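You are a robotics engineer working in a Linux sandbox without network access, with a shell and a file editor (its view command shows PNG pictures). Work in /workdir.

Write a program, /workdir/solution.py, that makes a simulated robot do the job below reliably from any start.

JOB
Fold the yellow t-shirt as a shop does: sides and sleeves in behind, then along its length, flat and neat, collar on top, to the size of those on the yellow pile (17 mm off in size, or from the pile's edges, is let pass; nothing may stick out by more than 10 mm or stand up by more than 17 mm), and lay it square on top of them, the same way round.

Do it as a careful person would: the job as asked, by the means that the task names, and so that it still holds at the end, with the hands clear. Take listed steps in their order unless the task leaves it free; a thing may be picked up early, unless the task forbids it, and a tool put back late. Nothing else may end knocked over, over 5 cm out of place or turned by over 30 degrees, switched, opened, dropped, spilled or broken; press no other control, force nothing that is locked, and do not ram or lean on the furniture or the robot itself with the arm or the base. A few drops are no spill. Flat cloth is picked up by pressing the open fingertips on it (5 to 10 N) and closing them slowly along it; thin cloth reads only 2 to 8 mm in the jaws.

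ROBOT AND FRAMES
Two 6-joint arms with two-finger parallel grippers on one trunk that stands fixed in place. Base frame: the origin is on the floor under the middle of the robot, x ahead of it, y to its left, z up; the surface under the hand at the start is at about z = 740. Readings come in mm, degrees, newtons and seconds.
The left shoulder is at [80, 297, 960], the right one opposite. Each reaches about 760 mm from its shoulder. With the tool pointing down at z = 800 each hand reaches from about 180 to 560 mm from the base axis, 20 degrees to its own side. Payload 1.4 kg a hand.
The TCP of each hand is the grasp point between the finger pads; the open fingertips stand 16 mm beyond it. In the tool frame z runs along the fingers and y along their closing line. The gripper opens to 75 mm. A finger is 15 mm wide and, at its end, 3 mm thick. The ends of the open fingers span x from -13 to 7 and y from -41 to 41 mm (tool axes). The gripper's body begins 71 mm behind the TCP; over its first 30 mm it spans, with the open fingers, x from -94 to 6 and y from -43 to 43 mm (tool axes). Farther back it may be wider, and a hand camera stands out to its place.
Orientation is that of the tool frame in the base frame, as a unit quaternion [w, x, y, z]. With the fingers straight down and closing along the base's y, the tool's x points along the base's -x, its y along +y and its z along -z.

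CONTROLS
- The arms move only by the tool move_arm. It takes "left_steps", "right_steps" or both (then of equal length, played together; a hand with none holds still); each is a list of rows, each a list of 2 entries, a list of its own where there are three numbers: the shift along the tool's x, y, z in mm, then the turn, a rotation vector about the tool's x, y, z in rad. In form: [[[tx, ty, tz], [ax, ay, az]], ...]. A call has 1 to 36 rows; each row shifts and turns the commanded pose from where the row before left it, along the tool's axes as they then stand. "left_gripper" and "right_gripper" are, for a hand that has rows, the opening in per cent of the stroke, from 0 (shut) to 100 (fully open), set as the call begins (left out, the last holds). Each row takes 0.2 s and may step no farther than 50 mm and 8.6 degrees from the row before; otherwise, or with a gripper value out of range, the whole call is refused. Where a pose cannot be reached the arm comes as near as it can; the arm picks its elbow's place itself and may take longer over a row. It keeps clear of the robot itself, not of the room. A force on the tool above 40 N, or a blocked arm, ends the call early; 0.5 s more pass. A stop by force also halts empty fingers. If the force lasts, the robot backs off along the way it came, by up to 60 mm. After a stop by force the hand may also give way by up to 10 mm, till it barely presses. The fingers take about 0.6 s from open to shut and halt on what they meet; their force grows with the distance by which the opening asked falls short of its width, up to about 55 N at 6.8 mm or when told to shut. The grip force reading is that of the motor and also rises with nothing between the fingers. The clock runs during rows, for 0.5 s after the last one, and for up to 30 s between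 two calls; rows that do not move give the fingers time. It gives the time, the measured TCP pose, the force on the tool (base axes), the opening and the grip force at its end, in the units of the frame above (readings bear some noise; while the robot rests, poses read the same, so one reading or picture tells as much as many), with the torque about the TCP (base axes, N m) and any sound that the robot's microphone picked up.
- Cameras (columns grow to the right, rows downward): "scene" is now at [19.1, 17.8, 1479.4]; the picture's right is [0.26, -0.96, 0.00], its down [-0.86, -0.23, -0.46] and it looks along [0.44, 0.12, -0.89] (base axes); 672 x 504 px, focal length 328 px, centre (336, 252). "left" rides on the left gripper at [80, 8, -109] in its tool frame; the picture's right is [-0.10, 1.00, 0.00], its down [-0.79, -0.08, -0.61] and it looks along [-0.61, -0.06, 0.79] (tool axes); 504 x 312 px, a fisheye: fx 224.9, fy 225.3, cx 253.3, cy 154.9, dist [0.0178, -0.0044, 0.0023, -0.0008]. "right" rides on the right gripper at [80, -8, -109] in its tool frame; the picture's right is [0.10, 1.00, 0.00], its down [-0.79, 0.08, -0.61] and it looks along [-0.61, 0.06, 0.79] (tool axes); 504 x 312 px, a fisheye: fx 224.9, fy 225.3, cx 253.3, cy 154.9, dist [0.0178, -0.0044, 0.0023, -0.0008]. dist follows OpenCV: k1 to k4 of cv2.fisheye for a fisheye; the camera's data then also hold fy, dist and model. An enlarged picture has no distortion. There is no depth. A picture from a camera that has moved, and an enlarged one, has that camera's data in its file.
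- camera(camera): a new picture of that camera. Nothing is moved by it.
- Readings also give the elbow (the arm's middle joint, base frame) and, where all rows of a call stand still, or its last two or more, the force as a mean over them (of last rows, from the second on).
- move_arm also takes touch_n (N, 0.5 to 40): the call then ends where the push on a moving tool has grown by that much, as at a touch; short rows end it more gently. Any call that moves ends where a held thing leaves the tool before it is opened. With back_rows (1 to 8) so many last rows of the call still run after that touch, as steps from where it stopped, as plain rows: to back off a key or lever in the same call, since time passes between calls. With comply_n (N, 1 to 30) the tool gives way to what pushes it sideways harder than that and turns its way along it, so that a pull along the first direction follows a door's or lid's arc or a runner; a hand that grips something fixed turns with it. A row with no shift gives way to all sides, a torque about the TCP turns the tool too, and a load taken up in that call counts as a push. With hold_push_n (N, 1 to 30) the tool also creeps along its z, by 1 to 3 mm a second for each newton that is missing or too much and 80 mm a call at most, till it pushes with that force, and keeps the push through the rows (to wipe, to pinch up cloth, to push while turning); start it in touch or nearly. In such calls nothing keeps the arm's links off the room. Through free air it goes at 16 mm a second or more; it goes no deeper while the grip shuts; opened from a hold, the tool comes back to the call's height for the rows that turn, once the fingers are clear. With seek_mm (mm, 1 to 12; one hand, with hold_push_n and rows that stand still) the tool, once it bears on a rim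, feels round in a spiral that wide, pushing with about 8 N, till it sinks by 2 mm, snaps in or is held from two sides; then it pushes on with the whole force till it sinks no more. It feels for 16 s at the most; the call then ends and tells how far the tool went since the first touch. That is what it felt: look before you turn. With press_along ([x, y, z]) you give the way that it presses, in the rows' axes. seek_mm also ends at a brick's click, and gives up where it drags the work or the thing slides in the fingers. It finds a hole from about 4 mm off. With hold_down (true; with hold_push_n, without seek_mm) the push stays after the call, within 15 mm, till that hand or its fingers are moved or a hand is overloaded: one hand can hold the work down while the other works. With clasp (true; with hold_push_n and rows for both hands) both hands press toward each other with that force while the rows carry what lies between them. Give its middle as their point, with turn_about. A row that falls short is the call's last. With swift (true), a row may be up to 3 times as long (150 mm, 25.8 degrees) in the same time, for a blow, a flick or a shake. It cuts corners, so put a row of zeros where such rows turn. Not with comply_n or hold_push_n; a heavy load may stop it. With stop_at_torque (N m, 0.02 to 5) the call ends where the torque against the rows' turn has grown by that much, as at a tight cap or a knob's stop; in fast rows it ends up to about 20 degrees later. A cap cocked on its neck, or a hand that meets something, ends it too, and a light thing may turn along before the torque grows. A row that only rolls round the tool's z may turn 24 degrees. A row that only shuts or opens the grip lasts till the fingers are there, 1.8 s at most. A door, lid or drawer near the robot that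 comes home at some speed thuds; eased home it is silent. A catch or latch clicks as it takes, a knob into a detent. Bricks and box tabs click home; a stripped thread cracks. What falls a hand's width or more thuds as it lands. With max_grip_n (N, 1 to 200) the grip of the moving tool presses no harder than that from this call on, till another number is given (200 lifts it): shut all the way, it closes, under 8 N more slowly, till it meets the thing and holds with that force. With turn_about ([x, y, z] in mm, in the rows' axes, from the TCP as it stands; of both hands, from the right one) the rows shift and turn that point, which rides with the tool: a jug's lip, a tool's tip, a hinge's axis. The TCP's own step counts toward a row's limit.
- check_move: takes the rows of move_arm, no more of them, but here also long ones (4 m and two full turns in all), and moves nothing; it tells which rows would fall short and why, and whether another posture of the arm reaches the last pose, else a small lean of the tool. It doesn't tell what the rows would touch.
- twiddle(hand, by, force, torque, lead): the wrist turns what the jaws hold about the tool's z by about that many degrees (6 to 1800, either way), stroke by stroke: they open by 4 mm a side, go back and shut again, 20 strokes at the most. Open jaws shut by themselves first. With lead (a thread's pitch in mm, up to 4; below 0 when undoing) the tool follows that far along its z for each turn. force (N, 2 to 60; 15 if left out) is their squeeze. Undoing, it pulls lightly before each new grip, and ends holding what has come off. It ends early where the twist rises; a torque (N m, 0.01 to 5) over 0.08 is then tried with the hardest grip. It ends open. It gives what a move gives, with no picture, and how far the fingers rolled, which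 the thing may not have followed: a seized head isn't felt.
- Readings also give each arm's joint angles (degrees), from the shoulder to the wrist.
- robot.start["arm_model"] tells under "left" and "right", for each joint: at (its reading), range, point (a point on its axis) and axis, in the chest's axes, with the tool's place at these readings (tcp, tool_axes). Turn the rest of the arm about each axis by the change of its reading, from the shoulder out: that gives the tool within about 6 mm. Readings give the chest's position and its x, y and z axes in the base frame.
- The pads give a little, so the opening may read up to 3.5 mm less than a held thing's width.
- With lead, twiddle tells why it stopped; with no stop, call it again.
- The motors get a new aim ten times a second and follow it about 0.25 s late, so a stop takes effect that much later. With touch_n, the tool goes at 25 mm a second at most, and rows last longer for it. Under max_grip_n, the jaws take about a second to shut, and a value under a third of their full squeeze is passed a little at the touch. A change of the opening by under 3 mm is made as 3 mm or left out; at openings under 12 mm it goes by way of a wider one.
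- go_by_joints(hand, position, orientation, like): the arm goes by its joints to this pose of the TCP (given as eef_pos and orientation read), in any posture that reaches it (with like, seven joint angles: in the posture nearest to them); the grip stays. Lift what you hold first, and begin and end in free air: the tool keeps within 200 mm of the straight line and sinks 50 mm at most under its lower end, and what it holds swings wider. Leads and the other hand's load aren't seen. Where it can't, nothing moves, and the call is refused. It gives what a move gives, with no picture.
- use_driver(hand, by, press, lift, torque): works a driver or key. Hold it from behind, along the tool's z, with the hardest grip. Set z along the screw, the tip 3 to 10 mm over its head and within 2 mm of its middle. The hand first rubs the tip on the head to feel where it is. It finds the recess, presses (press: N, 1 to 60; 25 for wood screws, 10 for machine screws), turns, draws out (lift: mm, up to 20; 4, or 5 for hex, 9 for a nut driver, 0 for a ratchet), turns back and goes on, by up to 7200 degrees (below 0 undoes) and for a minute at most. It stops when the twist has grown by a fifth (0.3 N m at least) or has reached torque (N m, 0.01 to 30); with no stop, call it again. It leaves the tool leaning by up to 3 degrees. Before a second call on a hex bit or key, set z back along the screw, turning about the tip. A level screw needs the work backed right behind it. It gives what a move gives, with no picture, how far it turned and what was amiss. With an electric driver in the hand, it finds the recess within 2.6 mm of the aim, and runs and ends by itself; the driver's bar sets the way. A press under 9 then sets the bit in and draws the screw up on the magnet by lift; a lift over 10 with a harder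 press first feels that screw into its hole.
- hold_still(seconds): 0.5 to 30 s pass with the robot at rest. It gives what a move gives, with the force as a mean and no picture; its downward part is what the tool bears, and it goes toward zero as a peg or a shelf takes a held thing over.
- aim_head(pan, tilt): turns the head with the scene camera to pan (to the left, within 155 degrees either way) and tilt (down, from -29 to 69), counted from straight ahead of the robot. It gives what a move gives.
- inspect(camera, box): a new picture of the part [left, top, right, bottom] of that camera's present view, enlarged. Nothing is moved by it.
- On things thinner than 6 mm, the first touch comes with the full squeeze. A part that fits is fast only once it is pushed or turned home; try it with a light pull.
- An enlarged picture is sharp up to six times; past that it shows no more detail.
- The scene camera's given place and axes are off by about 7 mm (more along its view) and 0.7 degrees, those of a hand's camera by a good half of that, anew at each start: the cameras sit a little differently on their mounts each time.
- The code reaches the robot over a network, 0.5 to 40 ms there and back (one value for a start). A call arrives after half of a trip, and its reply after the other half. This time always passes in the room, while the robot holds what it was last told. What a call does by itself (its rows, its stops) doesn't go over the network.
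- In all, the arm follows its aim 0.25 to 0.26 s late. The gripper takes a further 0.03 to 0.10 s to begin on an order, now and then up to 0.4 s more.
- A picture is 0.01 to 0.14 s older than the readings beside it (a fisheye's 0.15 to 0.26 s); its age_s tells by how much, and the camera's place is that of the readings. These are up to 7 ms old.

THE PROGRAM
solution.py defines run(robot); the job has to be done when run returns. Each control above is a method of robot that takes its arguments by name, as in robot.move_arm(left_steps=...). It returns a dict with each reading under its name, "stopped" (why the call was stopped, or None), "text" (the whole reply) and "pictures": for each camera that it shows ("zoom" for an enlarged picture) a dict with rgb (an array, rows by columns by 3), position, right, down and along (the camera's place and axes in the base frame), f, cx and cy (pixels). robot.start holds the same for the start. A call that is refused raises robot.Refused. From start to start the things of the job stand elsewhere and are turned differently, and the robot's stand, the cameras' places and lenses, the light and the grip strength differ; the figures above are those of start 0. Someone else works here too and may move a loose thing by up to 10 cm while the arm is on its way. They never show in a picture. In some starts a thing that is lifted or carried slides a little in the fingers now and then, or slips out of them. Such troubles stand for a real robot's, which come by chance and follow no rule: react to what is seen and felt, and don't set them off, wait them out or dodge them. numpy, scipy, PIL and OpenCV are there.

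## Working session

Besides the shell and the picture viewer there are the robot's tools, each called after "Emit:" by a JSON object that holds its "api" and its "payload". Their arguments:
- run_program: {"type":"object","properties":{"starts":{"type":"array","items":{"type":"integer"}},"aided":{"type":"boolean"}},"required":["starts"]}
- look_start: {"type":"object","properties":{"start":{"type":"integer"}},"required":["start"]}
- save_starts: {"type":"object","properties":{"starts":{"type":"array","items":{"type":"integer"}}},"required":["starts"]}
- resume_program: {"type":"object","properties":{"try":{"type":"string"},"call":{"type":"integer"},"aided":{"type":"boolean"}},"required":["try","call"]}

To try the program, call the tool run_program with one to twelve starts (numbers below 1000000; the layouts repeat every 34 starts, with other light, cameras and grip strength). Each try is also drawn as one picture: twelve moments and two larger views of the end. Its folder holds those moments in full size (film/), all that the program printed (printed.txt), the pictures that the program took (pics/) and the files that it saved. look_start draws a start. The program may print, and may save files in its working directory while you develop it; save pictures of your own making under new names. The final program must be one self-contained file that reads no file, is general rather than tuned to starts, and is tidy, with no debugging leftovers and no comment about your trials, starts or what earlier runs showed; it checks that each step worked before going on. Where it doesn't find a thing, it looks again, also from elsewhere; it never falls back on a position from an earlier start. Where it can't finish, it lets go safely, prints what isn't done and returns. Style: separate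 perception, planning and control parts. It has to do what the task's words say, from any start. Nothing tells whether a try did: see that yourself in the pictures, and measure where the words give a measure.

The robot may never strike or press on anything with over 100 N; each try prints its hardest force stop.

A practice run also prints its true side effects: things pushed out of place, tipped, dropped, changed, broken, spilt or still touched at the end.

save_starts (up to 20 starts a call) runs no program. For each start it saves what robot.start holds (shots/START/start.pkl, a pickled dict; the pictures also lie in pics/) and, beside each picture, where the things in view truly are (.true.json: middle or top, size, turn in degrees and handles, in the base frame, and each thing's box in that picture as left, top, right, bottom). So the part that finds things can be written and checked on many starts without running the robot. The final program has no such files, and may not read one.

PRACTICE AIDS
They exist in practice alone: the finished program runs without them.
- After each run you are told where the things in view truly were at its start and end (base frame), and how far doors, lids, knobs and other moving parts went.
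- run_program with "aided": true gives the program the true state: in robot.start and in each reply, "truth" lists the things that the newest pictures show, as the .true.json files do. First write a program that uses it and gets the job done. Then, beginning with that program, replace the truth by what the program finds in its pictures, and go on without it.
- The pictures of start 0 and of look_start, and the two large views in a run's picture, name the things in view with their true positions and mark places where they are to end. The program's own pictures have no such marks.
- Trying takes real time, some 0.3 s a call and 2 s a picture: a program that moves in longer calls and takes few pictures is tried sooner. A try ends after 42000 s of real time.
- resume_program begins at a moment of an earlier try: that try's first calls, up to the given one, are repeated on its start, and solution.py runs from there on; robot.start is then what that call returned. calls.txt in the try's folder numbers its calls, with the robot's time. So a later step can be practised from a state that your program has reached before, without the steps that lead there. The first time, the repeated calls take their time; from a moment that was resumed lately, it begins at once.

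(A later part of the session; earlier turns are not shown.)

View /tmp/a.png

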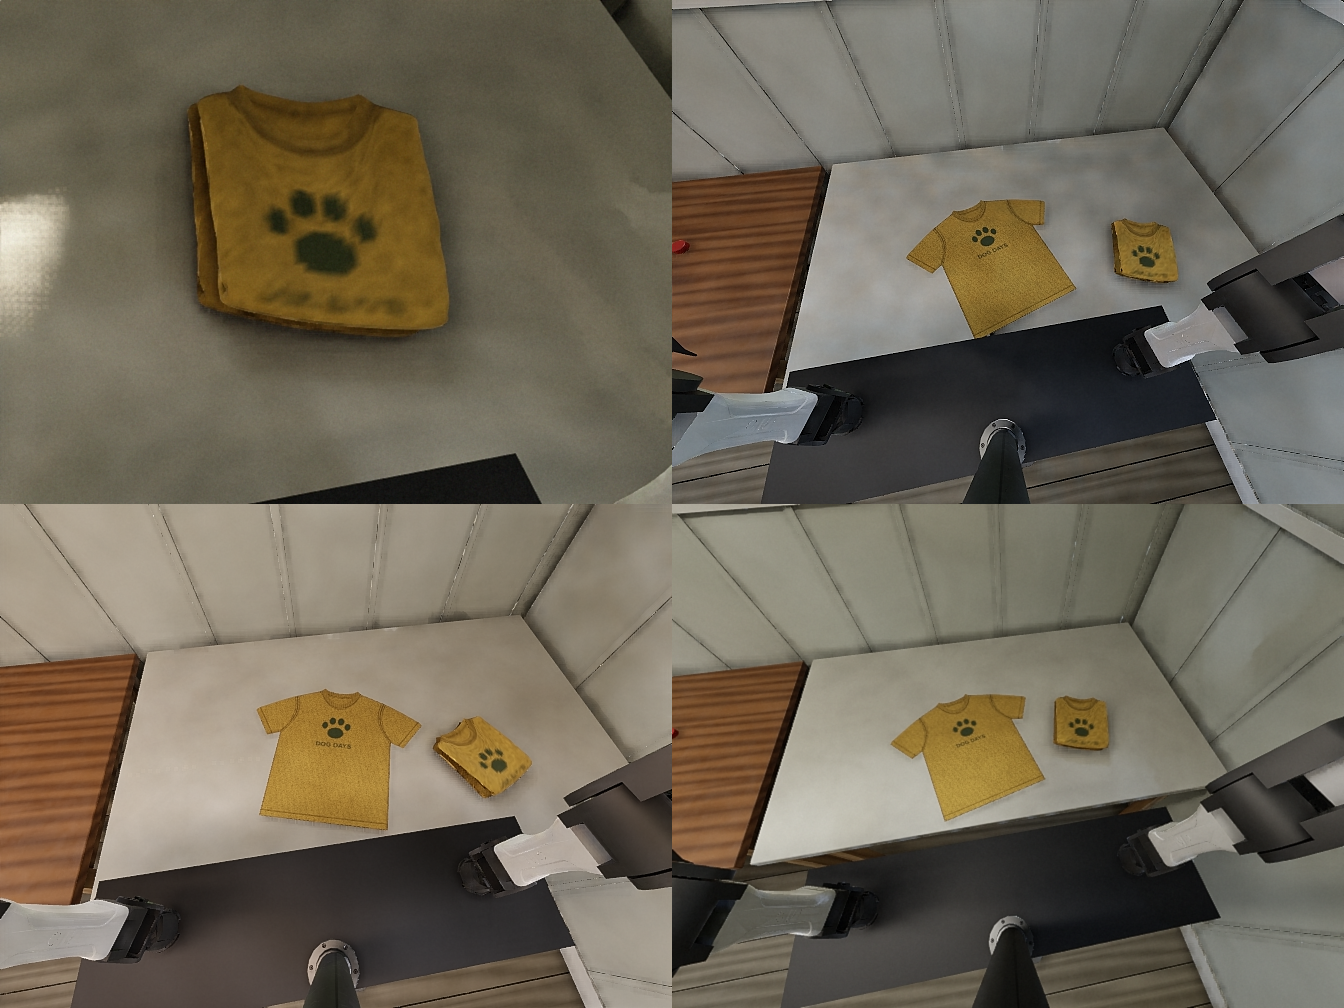

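```bash
cd /workdir; ls dev; wc -l dev/*.py
```

```text
base.py
coll.pkl
ctl.py
ctl0.py
dbg.py
fake.py
fit1.py
fit2.py
fit3.py
fit4.py
fit5.py
fit6.py
fit7.py
fit8.py
fit9.py
head.py
job0.py
job1.py
kin.py
kin0.py
mk.sh
p2.py
p3.py
p4.py
p5.py
p6.py
p7.py
p8.py
per.py
probe1.py
reach.py
t1.py
t10.py
t11.py
t12.py
t13.py
t14.py
t2.py
t3.py
t4.py
t5.py
t6.py
t7.py
t8.py
t9.py
tops.py
viz.py
zs.py
    49 dev/base.py
   267 dev/ctl.py
    78 dev/ctl0.py
    24 dev/dbg.py
    45 dev/fake.py
    25 dev/fit1.py
    26 dev/fit2.py
    22 dev/fit3.py
    14 dev/fit4.py
    21 dev/fit5.py
    30 dev/fit6.py
    23 dev/fit7.py
    18 dev/fit8.py
    22 dev/fit9.py
     9 dev/head.py
   124 dev/job0.py
   182 dev/job1.py
   185 dev/kin.py
   143 dev/kin0.py
    21 dev/p2.py
    22 dev/p3.py
    23 dev/p4.py
   137 dev/p5.py
    41 dev/p6.py
    26 dev/p7.py
    38 dev/p8.py
   358 dev/per.py
    20 dev/probe1.py
    17 dev/reach.py
    19 dev/t1.py
    16 dev/t10.py
    15 dev/t11.py
    16 dev/t12.py
    13 dev/t13.py
    16 dev/t14.py
    21 dev/t2.py
    19 dev/t3.py
    22 dev/t4.py
     8 dev/t5.py
    10 dev/t6.py
    26 dev/t7.py
     6 dev/t8.py
    11 dev/t9.py
    15 dev/tops.py
    54 dev/viz.py
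    11 dev/zs.py
  2308 total
```

```bash
cd /workdir/dev; cat head.py per.py
```

```text
import copy
from dataclasses import astuple, dataclass, replace

import cv2
import numpy as np
from scipy import ndimage
from scipy.optimize import least_squares
from scipy.spatial import cKDTree
from scipy.spatial.transform import Rotation as Rot

# ---------------------------------------------------------------- perception

TABLE_Z = 740.0
CLOTH_Z = 742.0


class Camera:
    """A picture with its lens and its pose in the base frame."""

    def __init__(self, picture):
        self.rgb = picture["rgb"]
        self.position = np.array(picture["position"], float)
        axes = np.array([picture["right"], picture["down"], picture["along"]], float).T
        self.axes = Rot.from_matrix(axes).as_matrix()
        self.focal = np.array([picture["f"], picture.get("fy", picture["f"])], float)
        self.centre = np.array([picture["cx"], picture["cy"]], float) - 0.5
        self.dist = np.array(picture["dist"]) if picture.get("model") == "fisheye" else None

    def moved(self, change, pivot=None):
        """The camera shifted by change[:3] (mm) and turned by change[3:] (rad) about the pivot."""
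        other = copy.copy(self)
        turn = Rot.from_rotvec(change[3:]).as_matrix()
        pivot = self.position if pivot is None else pivot
        other.position = pivot + turn @ (self.position - pivot) + change[:3]
        other.axes = turn @ self.axes
        return other

    def _bend(self, angle):
        return 1 + sum(k * angle ** (2 * i + 2) for i, k in enumerate(self.dist))

    def project(self, points):
        local = (np.asarray(points, float) - self.position) @ self.axes
        if self.dist is None:
            return self.centre + self.focal * local[..., :2] / local[..., 2:]
        radius = np.linalg.norm(local[..., :2], axis=-1, keepdims=True) + 1e-9
        angle = np.arctan2(radius, local[..., 2:])
        return self.centre + self.focal * local[..., :2] / radius * angle * self._bend(angle)

    def local_rays(self, pixels):
        flat = (np.asarray(pixels, float) - self.centre) / self.focal
        if self.dist is None:
            rays = np.concatenate([flat, np.ones_like(flat[..., :1])], -1)
            return rays / np.linalg.norm(rays, axis=-1, keepdims=True)
        radius = np.linalg.norm(flat, axis=-1, keepdims=True) + 1e-9
        angle = radius
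        for _ in range(5):
            angle = radius / self._bend(angle)
        return np.concatenate([flat / radius * np.sin(angle), np.cos(angle)], -1)

    def hit(self, local_rays, z):
        """Where rays meet the level plane at height z."""
        rays = local_rays @ self.axes.T
        return self.position[:2] + rays[..., :2] * (z - self.position[2]) / np.minimum(rays[..., 2:], -0.02)


def yellowness(rgb):
    """Green against blue with the tone curve undone, so that sun and shade read alike."""
    level = cv2.GaussianBlur(rgb.astype(np.float32), (0, 0), 0.8)
    light = np.log((level + 6) / (268 - level))
    return light[..., 1] - light[..., 2]


class Grid:
    """A view from above: rows run against x, columns against y."""

    def __init__(self, x_range=(60, 960), y_range=(-760, 700), cell=1.5):
        self.x1, self.y1, self.cell = x_range[1], y_range[1], cell
        self.xy = np.stack(np.meshgrid(np.arange(x_range[1], x_range[0], -cell),
                                       np.arange(y_range[1], y_range[0], -cell), indexing="ij"), -1)

    def index(self, xy):
        """(column, row) of base-frame points."""
        xy = np.asarray(xy, float)
        return np.stack([self.y1 - xy[..., 1], self.x1 - xy[..., 0]], -1) / self.cell

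    def point(self, index):
        index = np.asarray(index, float) * self.cell
        return np.stack([self.x1 - index[..., 1], self.y1 - index[..., 0]], -1)

    def render(self, camera, image, z):
        pixels = camera.project(np.dstack([self.xy, np.full(self.xy.shape[:2], z)])).astype(np.float32)
        return cv2.remap(image, pixels[..., 0], pixels[..., 1], cv2.INTER_LINEAR)

    def fill(self, polygon):
        mask = np.zeros(self.xy.shape[:2], np.uint8)
        cv2.fillPoly(mask, [np.round(self.index(polygon) * 16).astype(np.int32)], 1, shift=4)
        return mask

    def sample(self, image, xy):
        at = self.index(xy)
        return ndimage.map_coordinates(image, [at[..., 1], at[..., 0]], order=1, mode="nearest")

    def distance(self, mask):
        """Signed distance (mm) to the edge of the mask, below zero inside."""
        mask = mask.astype(np.uint8)
        outside = cv2.distanceTransform(1 - mask, cv2.DIST_L2, cv2.DIST_MASK_PRECISE)
        inside = cv2.distanceTransform(mask, cv2.DIST_L2, cv2.DIST_MASK_PRECISE)
        return cv2.GaussianBlur((outside - inside + mask - 0.5) * self.cell, (0, 0), 1.0)


def direction(degrees):
    return np.array([np.cos(np.radians(degrees)), np.sin(np.radians(degrees))])


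def bearing(way):
    return float(np.degrees(np.arctan2(way[1], way[0])))


class Frame:
    """A place on the table: u runs from hem to collar, v to the left of that."""

    def __init__(self, origin, angle):
        self.origin, self.angle = np.array(origin, float), float(angle)
        self.u, self.v = direction(angle), direction(angle + 90)

    def at(self, u, v):
        return self.origin + np.multiply.outer(u, self.u) + np.multiply.outer(v, self.v)

    def local(self, xy):
        return (np.asarray(xy) - self.origin) @ np.array([self.u, self.v]).T


# Half the outline of the flat shirt, (u, v) in mm from the middle of the hem.
HALF_OUTLINE = np.array([(0, 164.5), (259, 165), (261, 169), (251, 195), (252, 204), (330, 256), (339, 255),
                         (363, 216), (388, 170), (406, 127), (430, 65), (442, 53), (433, 42), (428, 22), (427, 0)])
OUTLINE = np.vstack([HALF_OUTLINE, HALF_OUTLINE[-2::-1] * (1, -1)])


def cloth_level(yellow, where):
    """The yellowness half way between the table's and the cloth's."""
    values = yellow[where]
    level = 0.8
    for _ in range(3):
        if (values > level).sum() < 50 or (values < level).sum() < 50:
            break
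        level = (np.median(values[values > level]) + np.median(values[values < level])) / 2
    return float(np.clip(level, 0.55, 1.15))


def edge_rays(camera):
    """Rays (camera axes) to the places where cloth meets table, leaving out the dark robot."""
    yellow = yellowness(camera.rgb)
    bright = cv2.GaussianBlur(camera.rgb.max(2).astype(np.float32), (0, 0), 0.8)
    level = cloth_level(yellow, bright > 70)
    cloth = yellow > level
    if not (cloth & (bright > 70)).any():
        return np.zeros((0, 3))
    dark = bright < 0.5 * np.percentile(bright[cloth & (bright > 70)], 25)
    usable = ~ndimage.binary_dilation(dark, iterations=4)
    pixels = []
    for axis, (a, b) in enumerate(((np.s_[:, :-1], np.s_[:, 1:]), (np.s_[:-1], np.s_[1:]))):
        rows, columns = np.nonzero((cloth[a] != cloth[b]) & usable[a])
        found = np.c_[columns, rows].astype(float)
        first, second = yellow[a][rows, columns], yellow[b][rows, columns]
        found[:, axis] += (level - first) / (second - first)
        pixels.append(found)
    return camera.local_rays(np.vstack(pixels))


def register(camera, grid, field, prior, pivot=None, z=CLOTH_Z):
    """Move the camera till the cloth edges that it sees lie on those of the distance field.

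    Returns the move, its covariance, and the share and number of edge points that then agree.
    """
    rays = edge_rays(camera)
    rays = rays[(rays @ camera.axes.T)[:, 2] < -0.15]
    rays = rays[np.abs(grid.sample(field, camera.hit(rays, z))) < 80]
    rays = rays[::max(1, len(rays) // 500)]
    change = np.zeros(6)
    if len(rays) < 30:
        return change, prior, 0.0, 0
    steps = np.diag([0.3] * 3 + [0.001] * 3)
    belief = np.linalg.inv(prior)
    for width in (40, 30, 20, 14, 10, 7, 5, 4, 3, 2.5, 2, 2, 2):
        gap = grid.sample(field, camera.moved(change, pivot).hit(rays, z))
        slope = np.array([(grid.sample(field, camera.moved(change + s, pivot).hit(rays, z)) - gap) / s.sum()
                          for s in steps]).T
        noise = np.maximum(np.linalg.norm(slope[:, 3:], axis=1) / camera.focal[0], 1.0)
        weight = 1 / (1 + (gap / noise / width) ** 2) ** 2 / noise ** 2 / (4 * width ** 2)
        normal = slope.T @ (weight[:, None] * slope) + belief
        change -= np.linalg.solve(normal, slope.T @ (weight * gap) + belief @ change)
    agree = np.abs(gap) < 2.5 * noise
    return change, np.linalg.inv(normal), float(agree.mean()), int(agree.sum())


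def fingertip_pixel(camera, expected):
    """The point of the dark finger near the expected pixel, or None where it doesn't stand out."""
    column, row = np.round(expected).astype(int)
    left, top = column - 24, row - 24
    window = cv2.GaussianBlur(camera.rgb.max(2).astype(np.float32), (0, 0), 0.7)[top:top + 60, left:left + 49]
    finger, ground = np.percentile(window[-15:], 10), np.percentile(window[:8], 10)
    if ground < 1.7 * finger + 10:
        return None
    labels, count = ndimage.label(window < (finger + ground) / 2)
    if not labels[-1].any():
        return None
    rows, columns = np.nonzero(labels == np.bincount(labels[-1])[1:].argmax() + 1)
    point = rows <= rows.min() + 2
    if rows.min() < 3 or point.sum() > 24:
        return None
    return np.array([columns[point].mean() + left, rows.min() + top])


class View:
    """What the scene camera shows of the table, seen from above."""

    def __init__(self, cameras, z=CLOTH_Z):
        self.grid, self.cameras = Grid(), cameras
        self.cloth = self.mask(z)

    def image(self, make, z):
        """One top view from all pictures; later, closer ones lie over earlier ones."""
        merged = None
        for camera in self.cameras:
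            layer = self.grid.render(camera, make(camera.rgb), z)
            seen = self.grid.render(camera, np.ones(camera.rgb.shape[:2], np.float32), z) > 0.999
            if merged is None:
                merged = layer
            merged[seen] = layer[seen]
        return merged

    def mask(self, z):
        """Yellow cloth, as if all of it lay at height z."""
        yellow = self.image(yellowness, z)
        colour = cv2.GaussianBlur(self.image(lambda rgb: rgb.astype(np.float32), z), (0, 0), 2)
        lit = colour.max(2) > 45
        mask = (yellow > cloth_level(yellow, lit)) & lit & (colour[..., 1] > 0.56 * colour[..., 0])
        return ndimage.binary_fill_holes(ndimage.binary_opening(mask, iterations=2))

    def blob(self, near, z=None):
        """The patch of cloth that covers most of the given polygon, or None."""
        labels, _ = ndimage.label(self.cloth if z is None else self.mask(z))
        counts = np.bincount(labels[self.grid.fill(near) > 0], minlength=2)[1:]
        return labels == counts.argmax() + 1 if counts.max() > 500 else None

    def contour(self, mask):
        contours, _ = cv2.findContours(mask.astype(np.uint8), cv2.RETR_EXTERNAL, cv2.CHAIN_APPROX_NONE)
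        return self.grid.point(max(contours, key=len)[:, 0])


def find_flat_shirt(view):
    """The frame of the spread-out shirt and the share of its outline that is seen, by template search."""
    grid, step = view.grid, 4
    coarse = cv2.resize(view.cloth.astype(np.float32), None, fx=1 / step, fy=1 / step, interpolation=cv2.INTER_AREA)
    size = 60
    coarse = cv2.copyMakeBorder(coarse, size, size, size, size, cv2.BORDER_CONSTANT) - 0.5
    best = (-np.inf,)
    for angle in range(-180, 180, 4):
        shape = Frame((0, 0), angle).at(OUTLINE[:, 0] - 220, OUTLINE[:, 1])
        body = np.zeros((2 * size + 1, 2 * size + 1), np.uint8)
        cv2.fillPoly(body, [np.round(size - shape[:, ::-1] / (grid.cell * step)).astype(np.int32)], 1)
        rim = cv2.dilate(body, np.ones((7, 7), np.uint8)) - body
        _, score, _, place = cv2.minMaxLoc(cv2.matchTemplate(coarse, body - rim.astype(np.float32), cv2.TM_CCORR))
        best = max(best, (score, angle, place))
    _, angle, place = best
    middle = grid.point((np.array(place) + 0.5) * step)
    return fit_outline(view, Frame(middle - 220 * direction(angle), angle), OUTLINE)


def fit_outline(view, frame, outline, mask=None):
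    """Shift and turn the frame till the outline lies on the cloth's edge; also gives the share that does."""
    field = view.grid.distance(view.cloth if mask is None else mask)
    points = along_outline(outline, 5)

    def gaps(x):
        return view.grid.sample(field, Frame(x[:2], x[2]).at(*points.T))

    x = np.r_[frame.origin, frame.angle]
    for width in (12, 4):
        x = least_squares(gaps, x, loss="cauchy", f_scale=width, x_scale=[1, 1, 0.2], diff_step=None).x
    return Frame(x[:2], x[2]), float((np.abs(gaps(x)) < 8).mean())


def patch(view, mask, frame, u_range=(-60, 520), v_range=(-300, 300)):
    """The mask resampled in the frame's own axes, a millimetre a cell, with the u and v of its rows and columns."""
    u, v = np.arange(*u_range, dtype=float), np.arange(*v_range, dtype=float)
    return view.grid.sample(mask.astype(np.float32), frame.at(*np.meshgrid(u, v, indexing="ij"))) > 0.5, u, v


def side_edge(view, mask, frame, side, u_range):
    """u and v along the cloth's left (side 1) or right (side -1) edge."""
    cells, u, v = patch(view, mask, frame, u_range)
    rows = cells.any(1)
    return u[rows], side * np.where(cells[rows], side * v, -np.inf).max(1)


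def end_edge(view, mask, frame, end, v_range):
    """v and u along the cloth's collar-side (end 1) or hem-side (end -1) edge."""
    cells, u, v = patch(view, mask, frame, v_range=v_range)
    columns = cells.any(0)
    return v[columns], end * np.where(cells[:, columns].T, end * u, -np.inf).max(1)


def line_fit(x, y):
    """Slope and offset of a line through the points, little swayed by bumps."""
    fit = np.polyfit(x, y, 1)
    for _ in range(5):
        fit = np.polyfit(x, y, 1, w=1 / np.hypot(1, (y - np.polyval(fit, x)) / 3))
    return fit


def square_up(view, mask, frame, length):
    """The frame moved onto a folded piece: u along its side edges, the origin in the middle of its near end."""
    for _ in range(2):
        left, right = (line_fit(*side_edge(view, mask, frame, side, (20, length - 45))) for side in (1, -1))
        slope, offset = (left + right) / 2
        frame = Frame(frame.at(0, offset), frame.angle + np.degrees(np.arctan(slope)))
        frame = Frame(frame.at(np.median(end_edge(view, mask, frame, -1, (-70, 70))[1]), 0), frame.angle)
    return frame


def along_outline(outline, spacing):
    return np.vstack([np.linspace(a, b, max(1, int(np.linalg.norm(b - a) / spacing)), endpoint=False)
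                      for a, b in zip(outline, np.roll(outline, -1, 0))])


def outward_normals(ring, reach):
    tangent = np.roll(ring, -reach, 0) - np.roll(ring, reach, 0)
    area = (ring[:, 0] * np.roll(ring[:, 1], -1) - ring[:, 1] * np.roll(ring[:, 0], -1)).sum()
    return np.sign(area) * tangent[:, ::-1] * (1, -1) / (np.linalg.norm(tangent, axis=1, keepdims=True) + 1e-9)


class Shape:
    """An outline bent smoothly onto the cloth's edge: tells where each point of the pattern has got to."""

    KNOTS = np.array([(u, v) for u in (0, 110, 220, 330, 440) for v in (-260, -130, 0, 130, 260)], float)
    FREEDOM = np.r_[40, 25, 25, [9] * len(KNOTS)]

    def __init__(self, edge, frame, outline):
        self.start, self.weights = frame, np.zeros((len(self.FREEDOM), 2))
        points, edge = along_outline(outline, 5), frame.local(edge)
        edge_normals, basis = outward_normals(edge, 4)[::3], self._basis(points)
        edge = edge[::3]
        for width in (30, 30, 20, 20, 14, 10, 10, 7, 7, 5, 5, 4, 4):
            bent = points + basis @ self.weights
            normals = outward_normals(bent, 1)
            ours, theirs = np.c_[bent, width * normals], np.c_[edge, width * edge_normals]
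            i = np.r_[np.arange(len(bent)), cKDTree(ours).query(theirs)[1]]
            j = np.r_[cKDTree(theirs).query(ours)[1], np.arange(len(edge))]
            gaps = np.linalg.norm(edge[j] - bent[i], axis=1)
            trust = 1 / (1 + (gaps / width) ** 2) / width
            ways = np.vstack([normals[i], 0.15 * normals[i, ::-1] * (1, -1)]) * np.tile(trust, 2)[:, None]
            rows = (np.tile(basis[i], (2, 1))[:, :, None] * ways[:, None]).reshape(len(ways), -1)
            wanted = (np.tile(edge[j] - points[i], (2, 1)) * ways).sum(1)
            self.weights = np.linalg.solve(rows.T @ rows + 4 * np.eye(rows.shape[1]), rows.T @ wanted).reshape(-1, 2)
        self.share = float((gaps < 8).mean())
        self.strain = float(np.abs(self.weights[1:]).max())
        middle = self.at(np.array([0.0, 430.0]), np.zeros(2))
        self.frame = Frame(middle[0], frame.angle + bearing(np.diff(frame.local(middle), axis=0)[0]))

    def _basis(self, points):
        bumps = np.exp(-((points[..., None, :] - self.KNOTS) ** 2).sum(-1) / (2 * 110 ** 2))
        return np.concatenate([np.ones_like(points[..., :1]), (points - (220, 0)) / 200, bumps], -1) * self.FREEDOM

    def at(self, u, v):
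        points = np.stack([u, v], -1).astype(float)
        return self.start.at(*(points + self._basis(points) @ self.weights).T)
```

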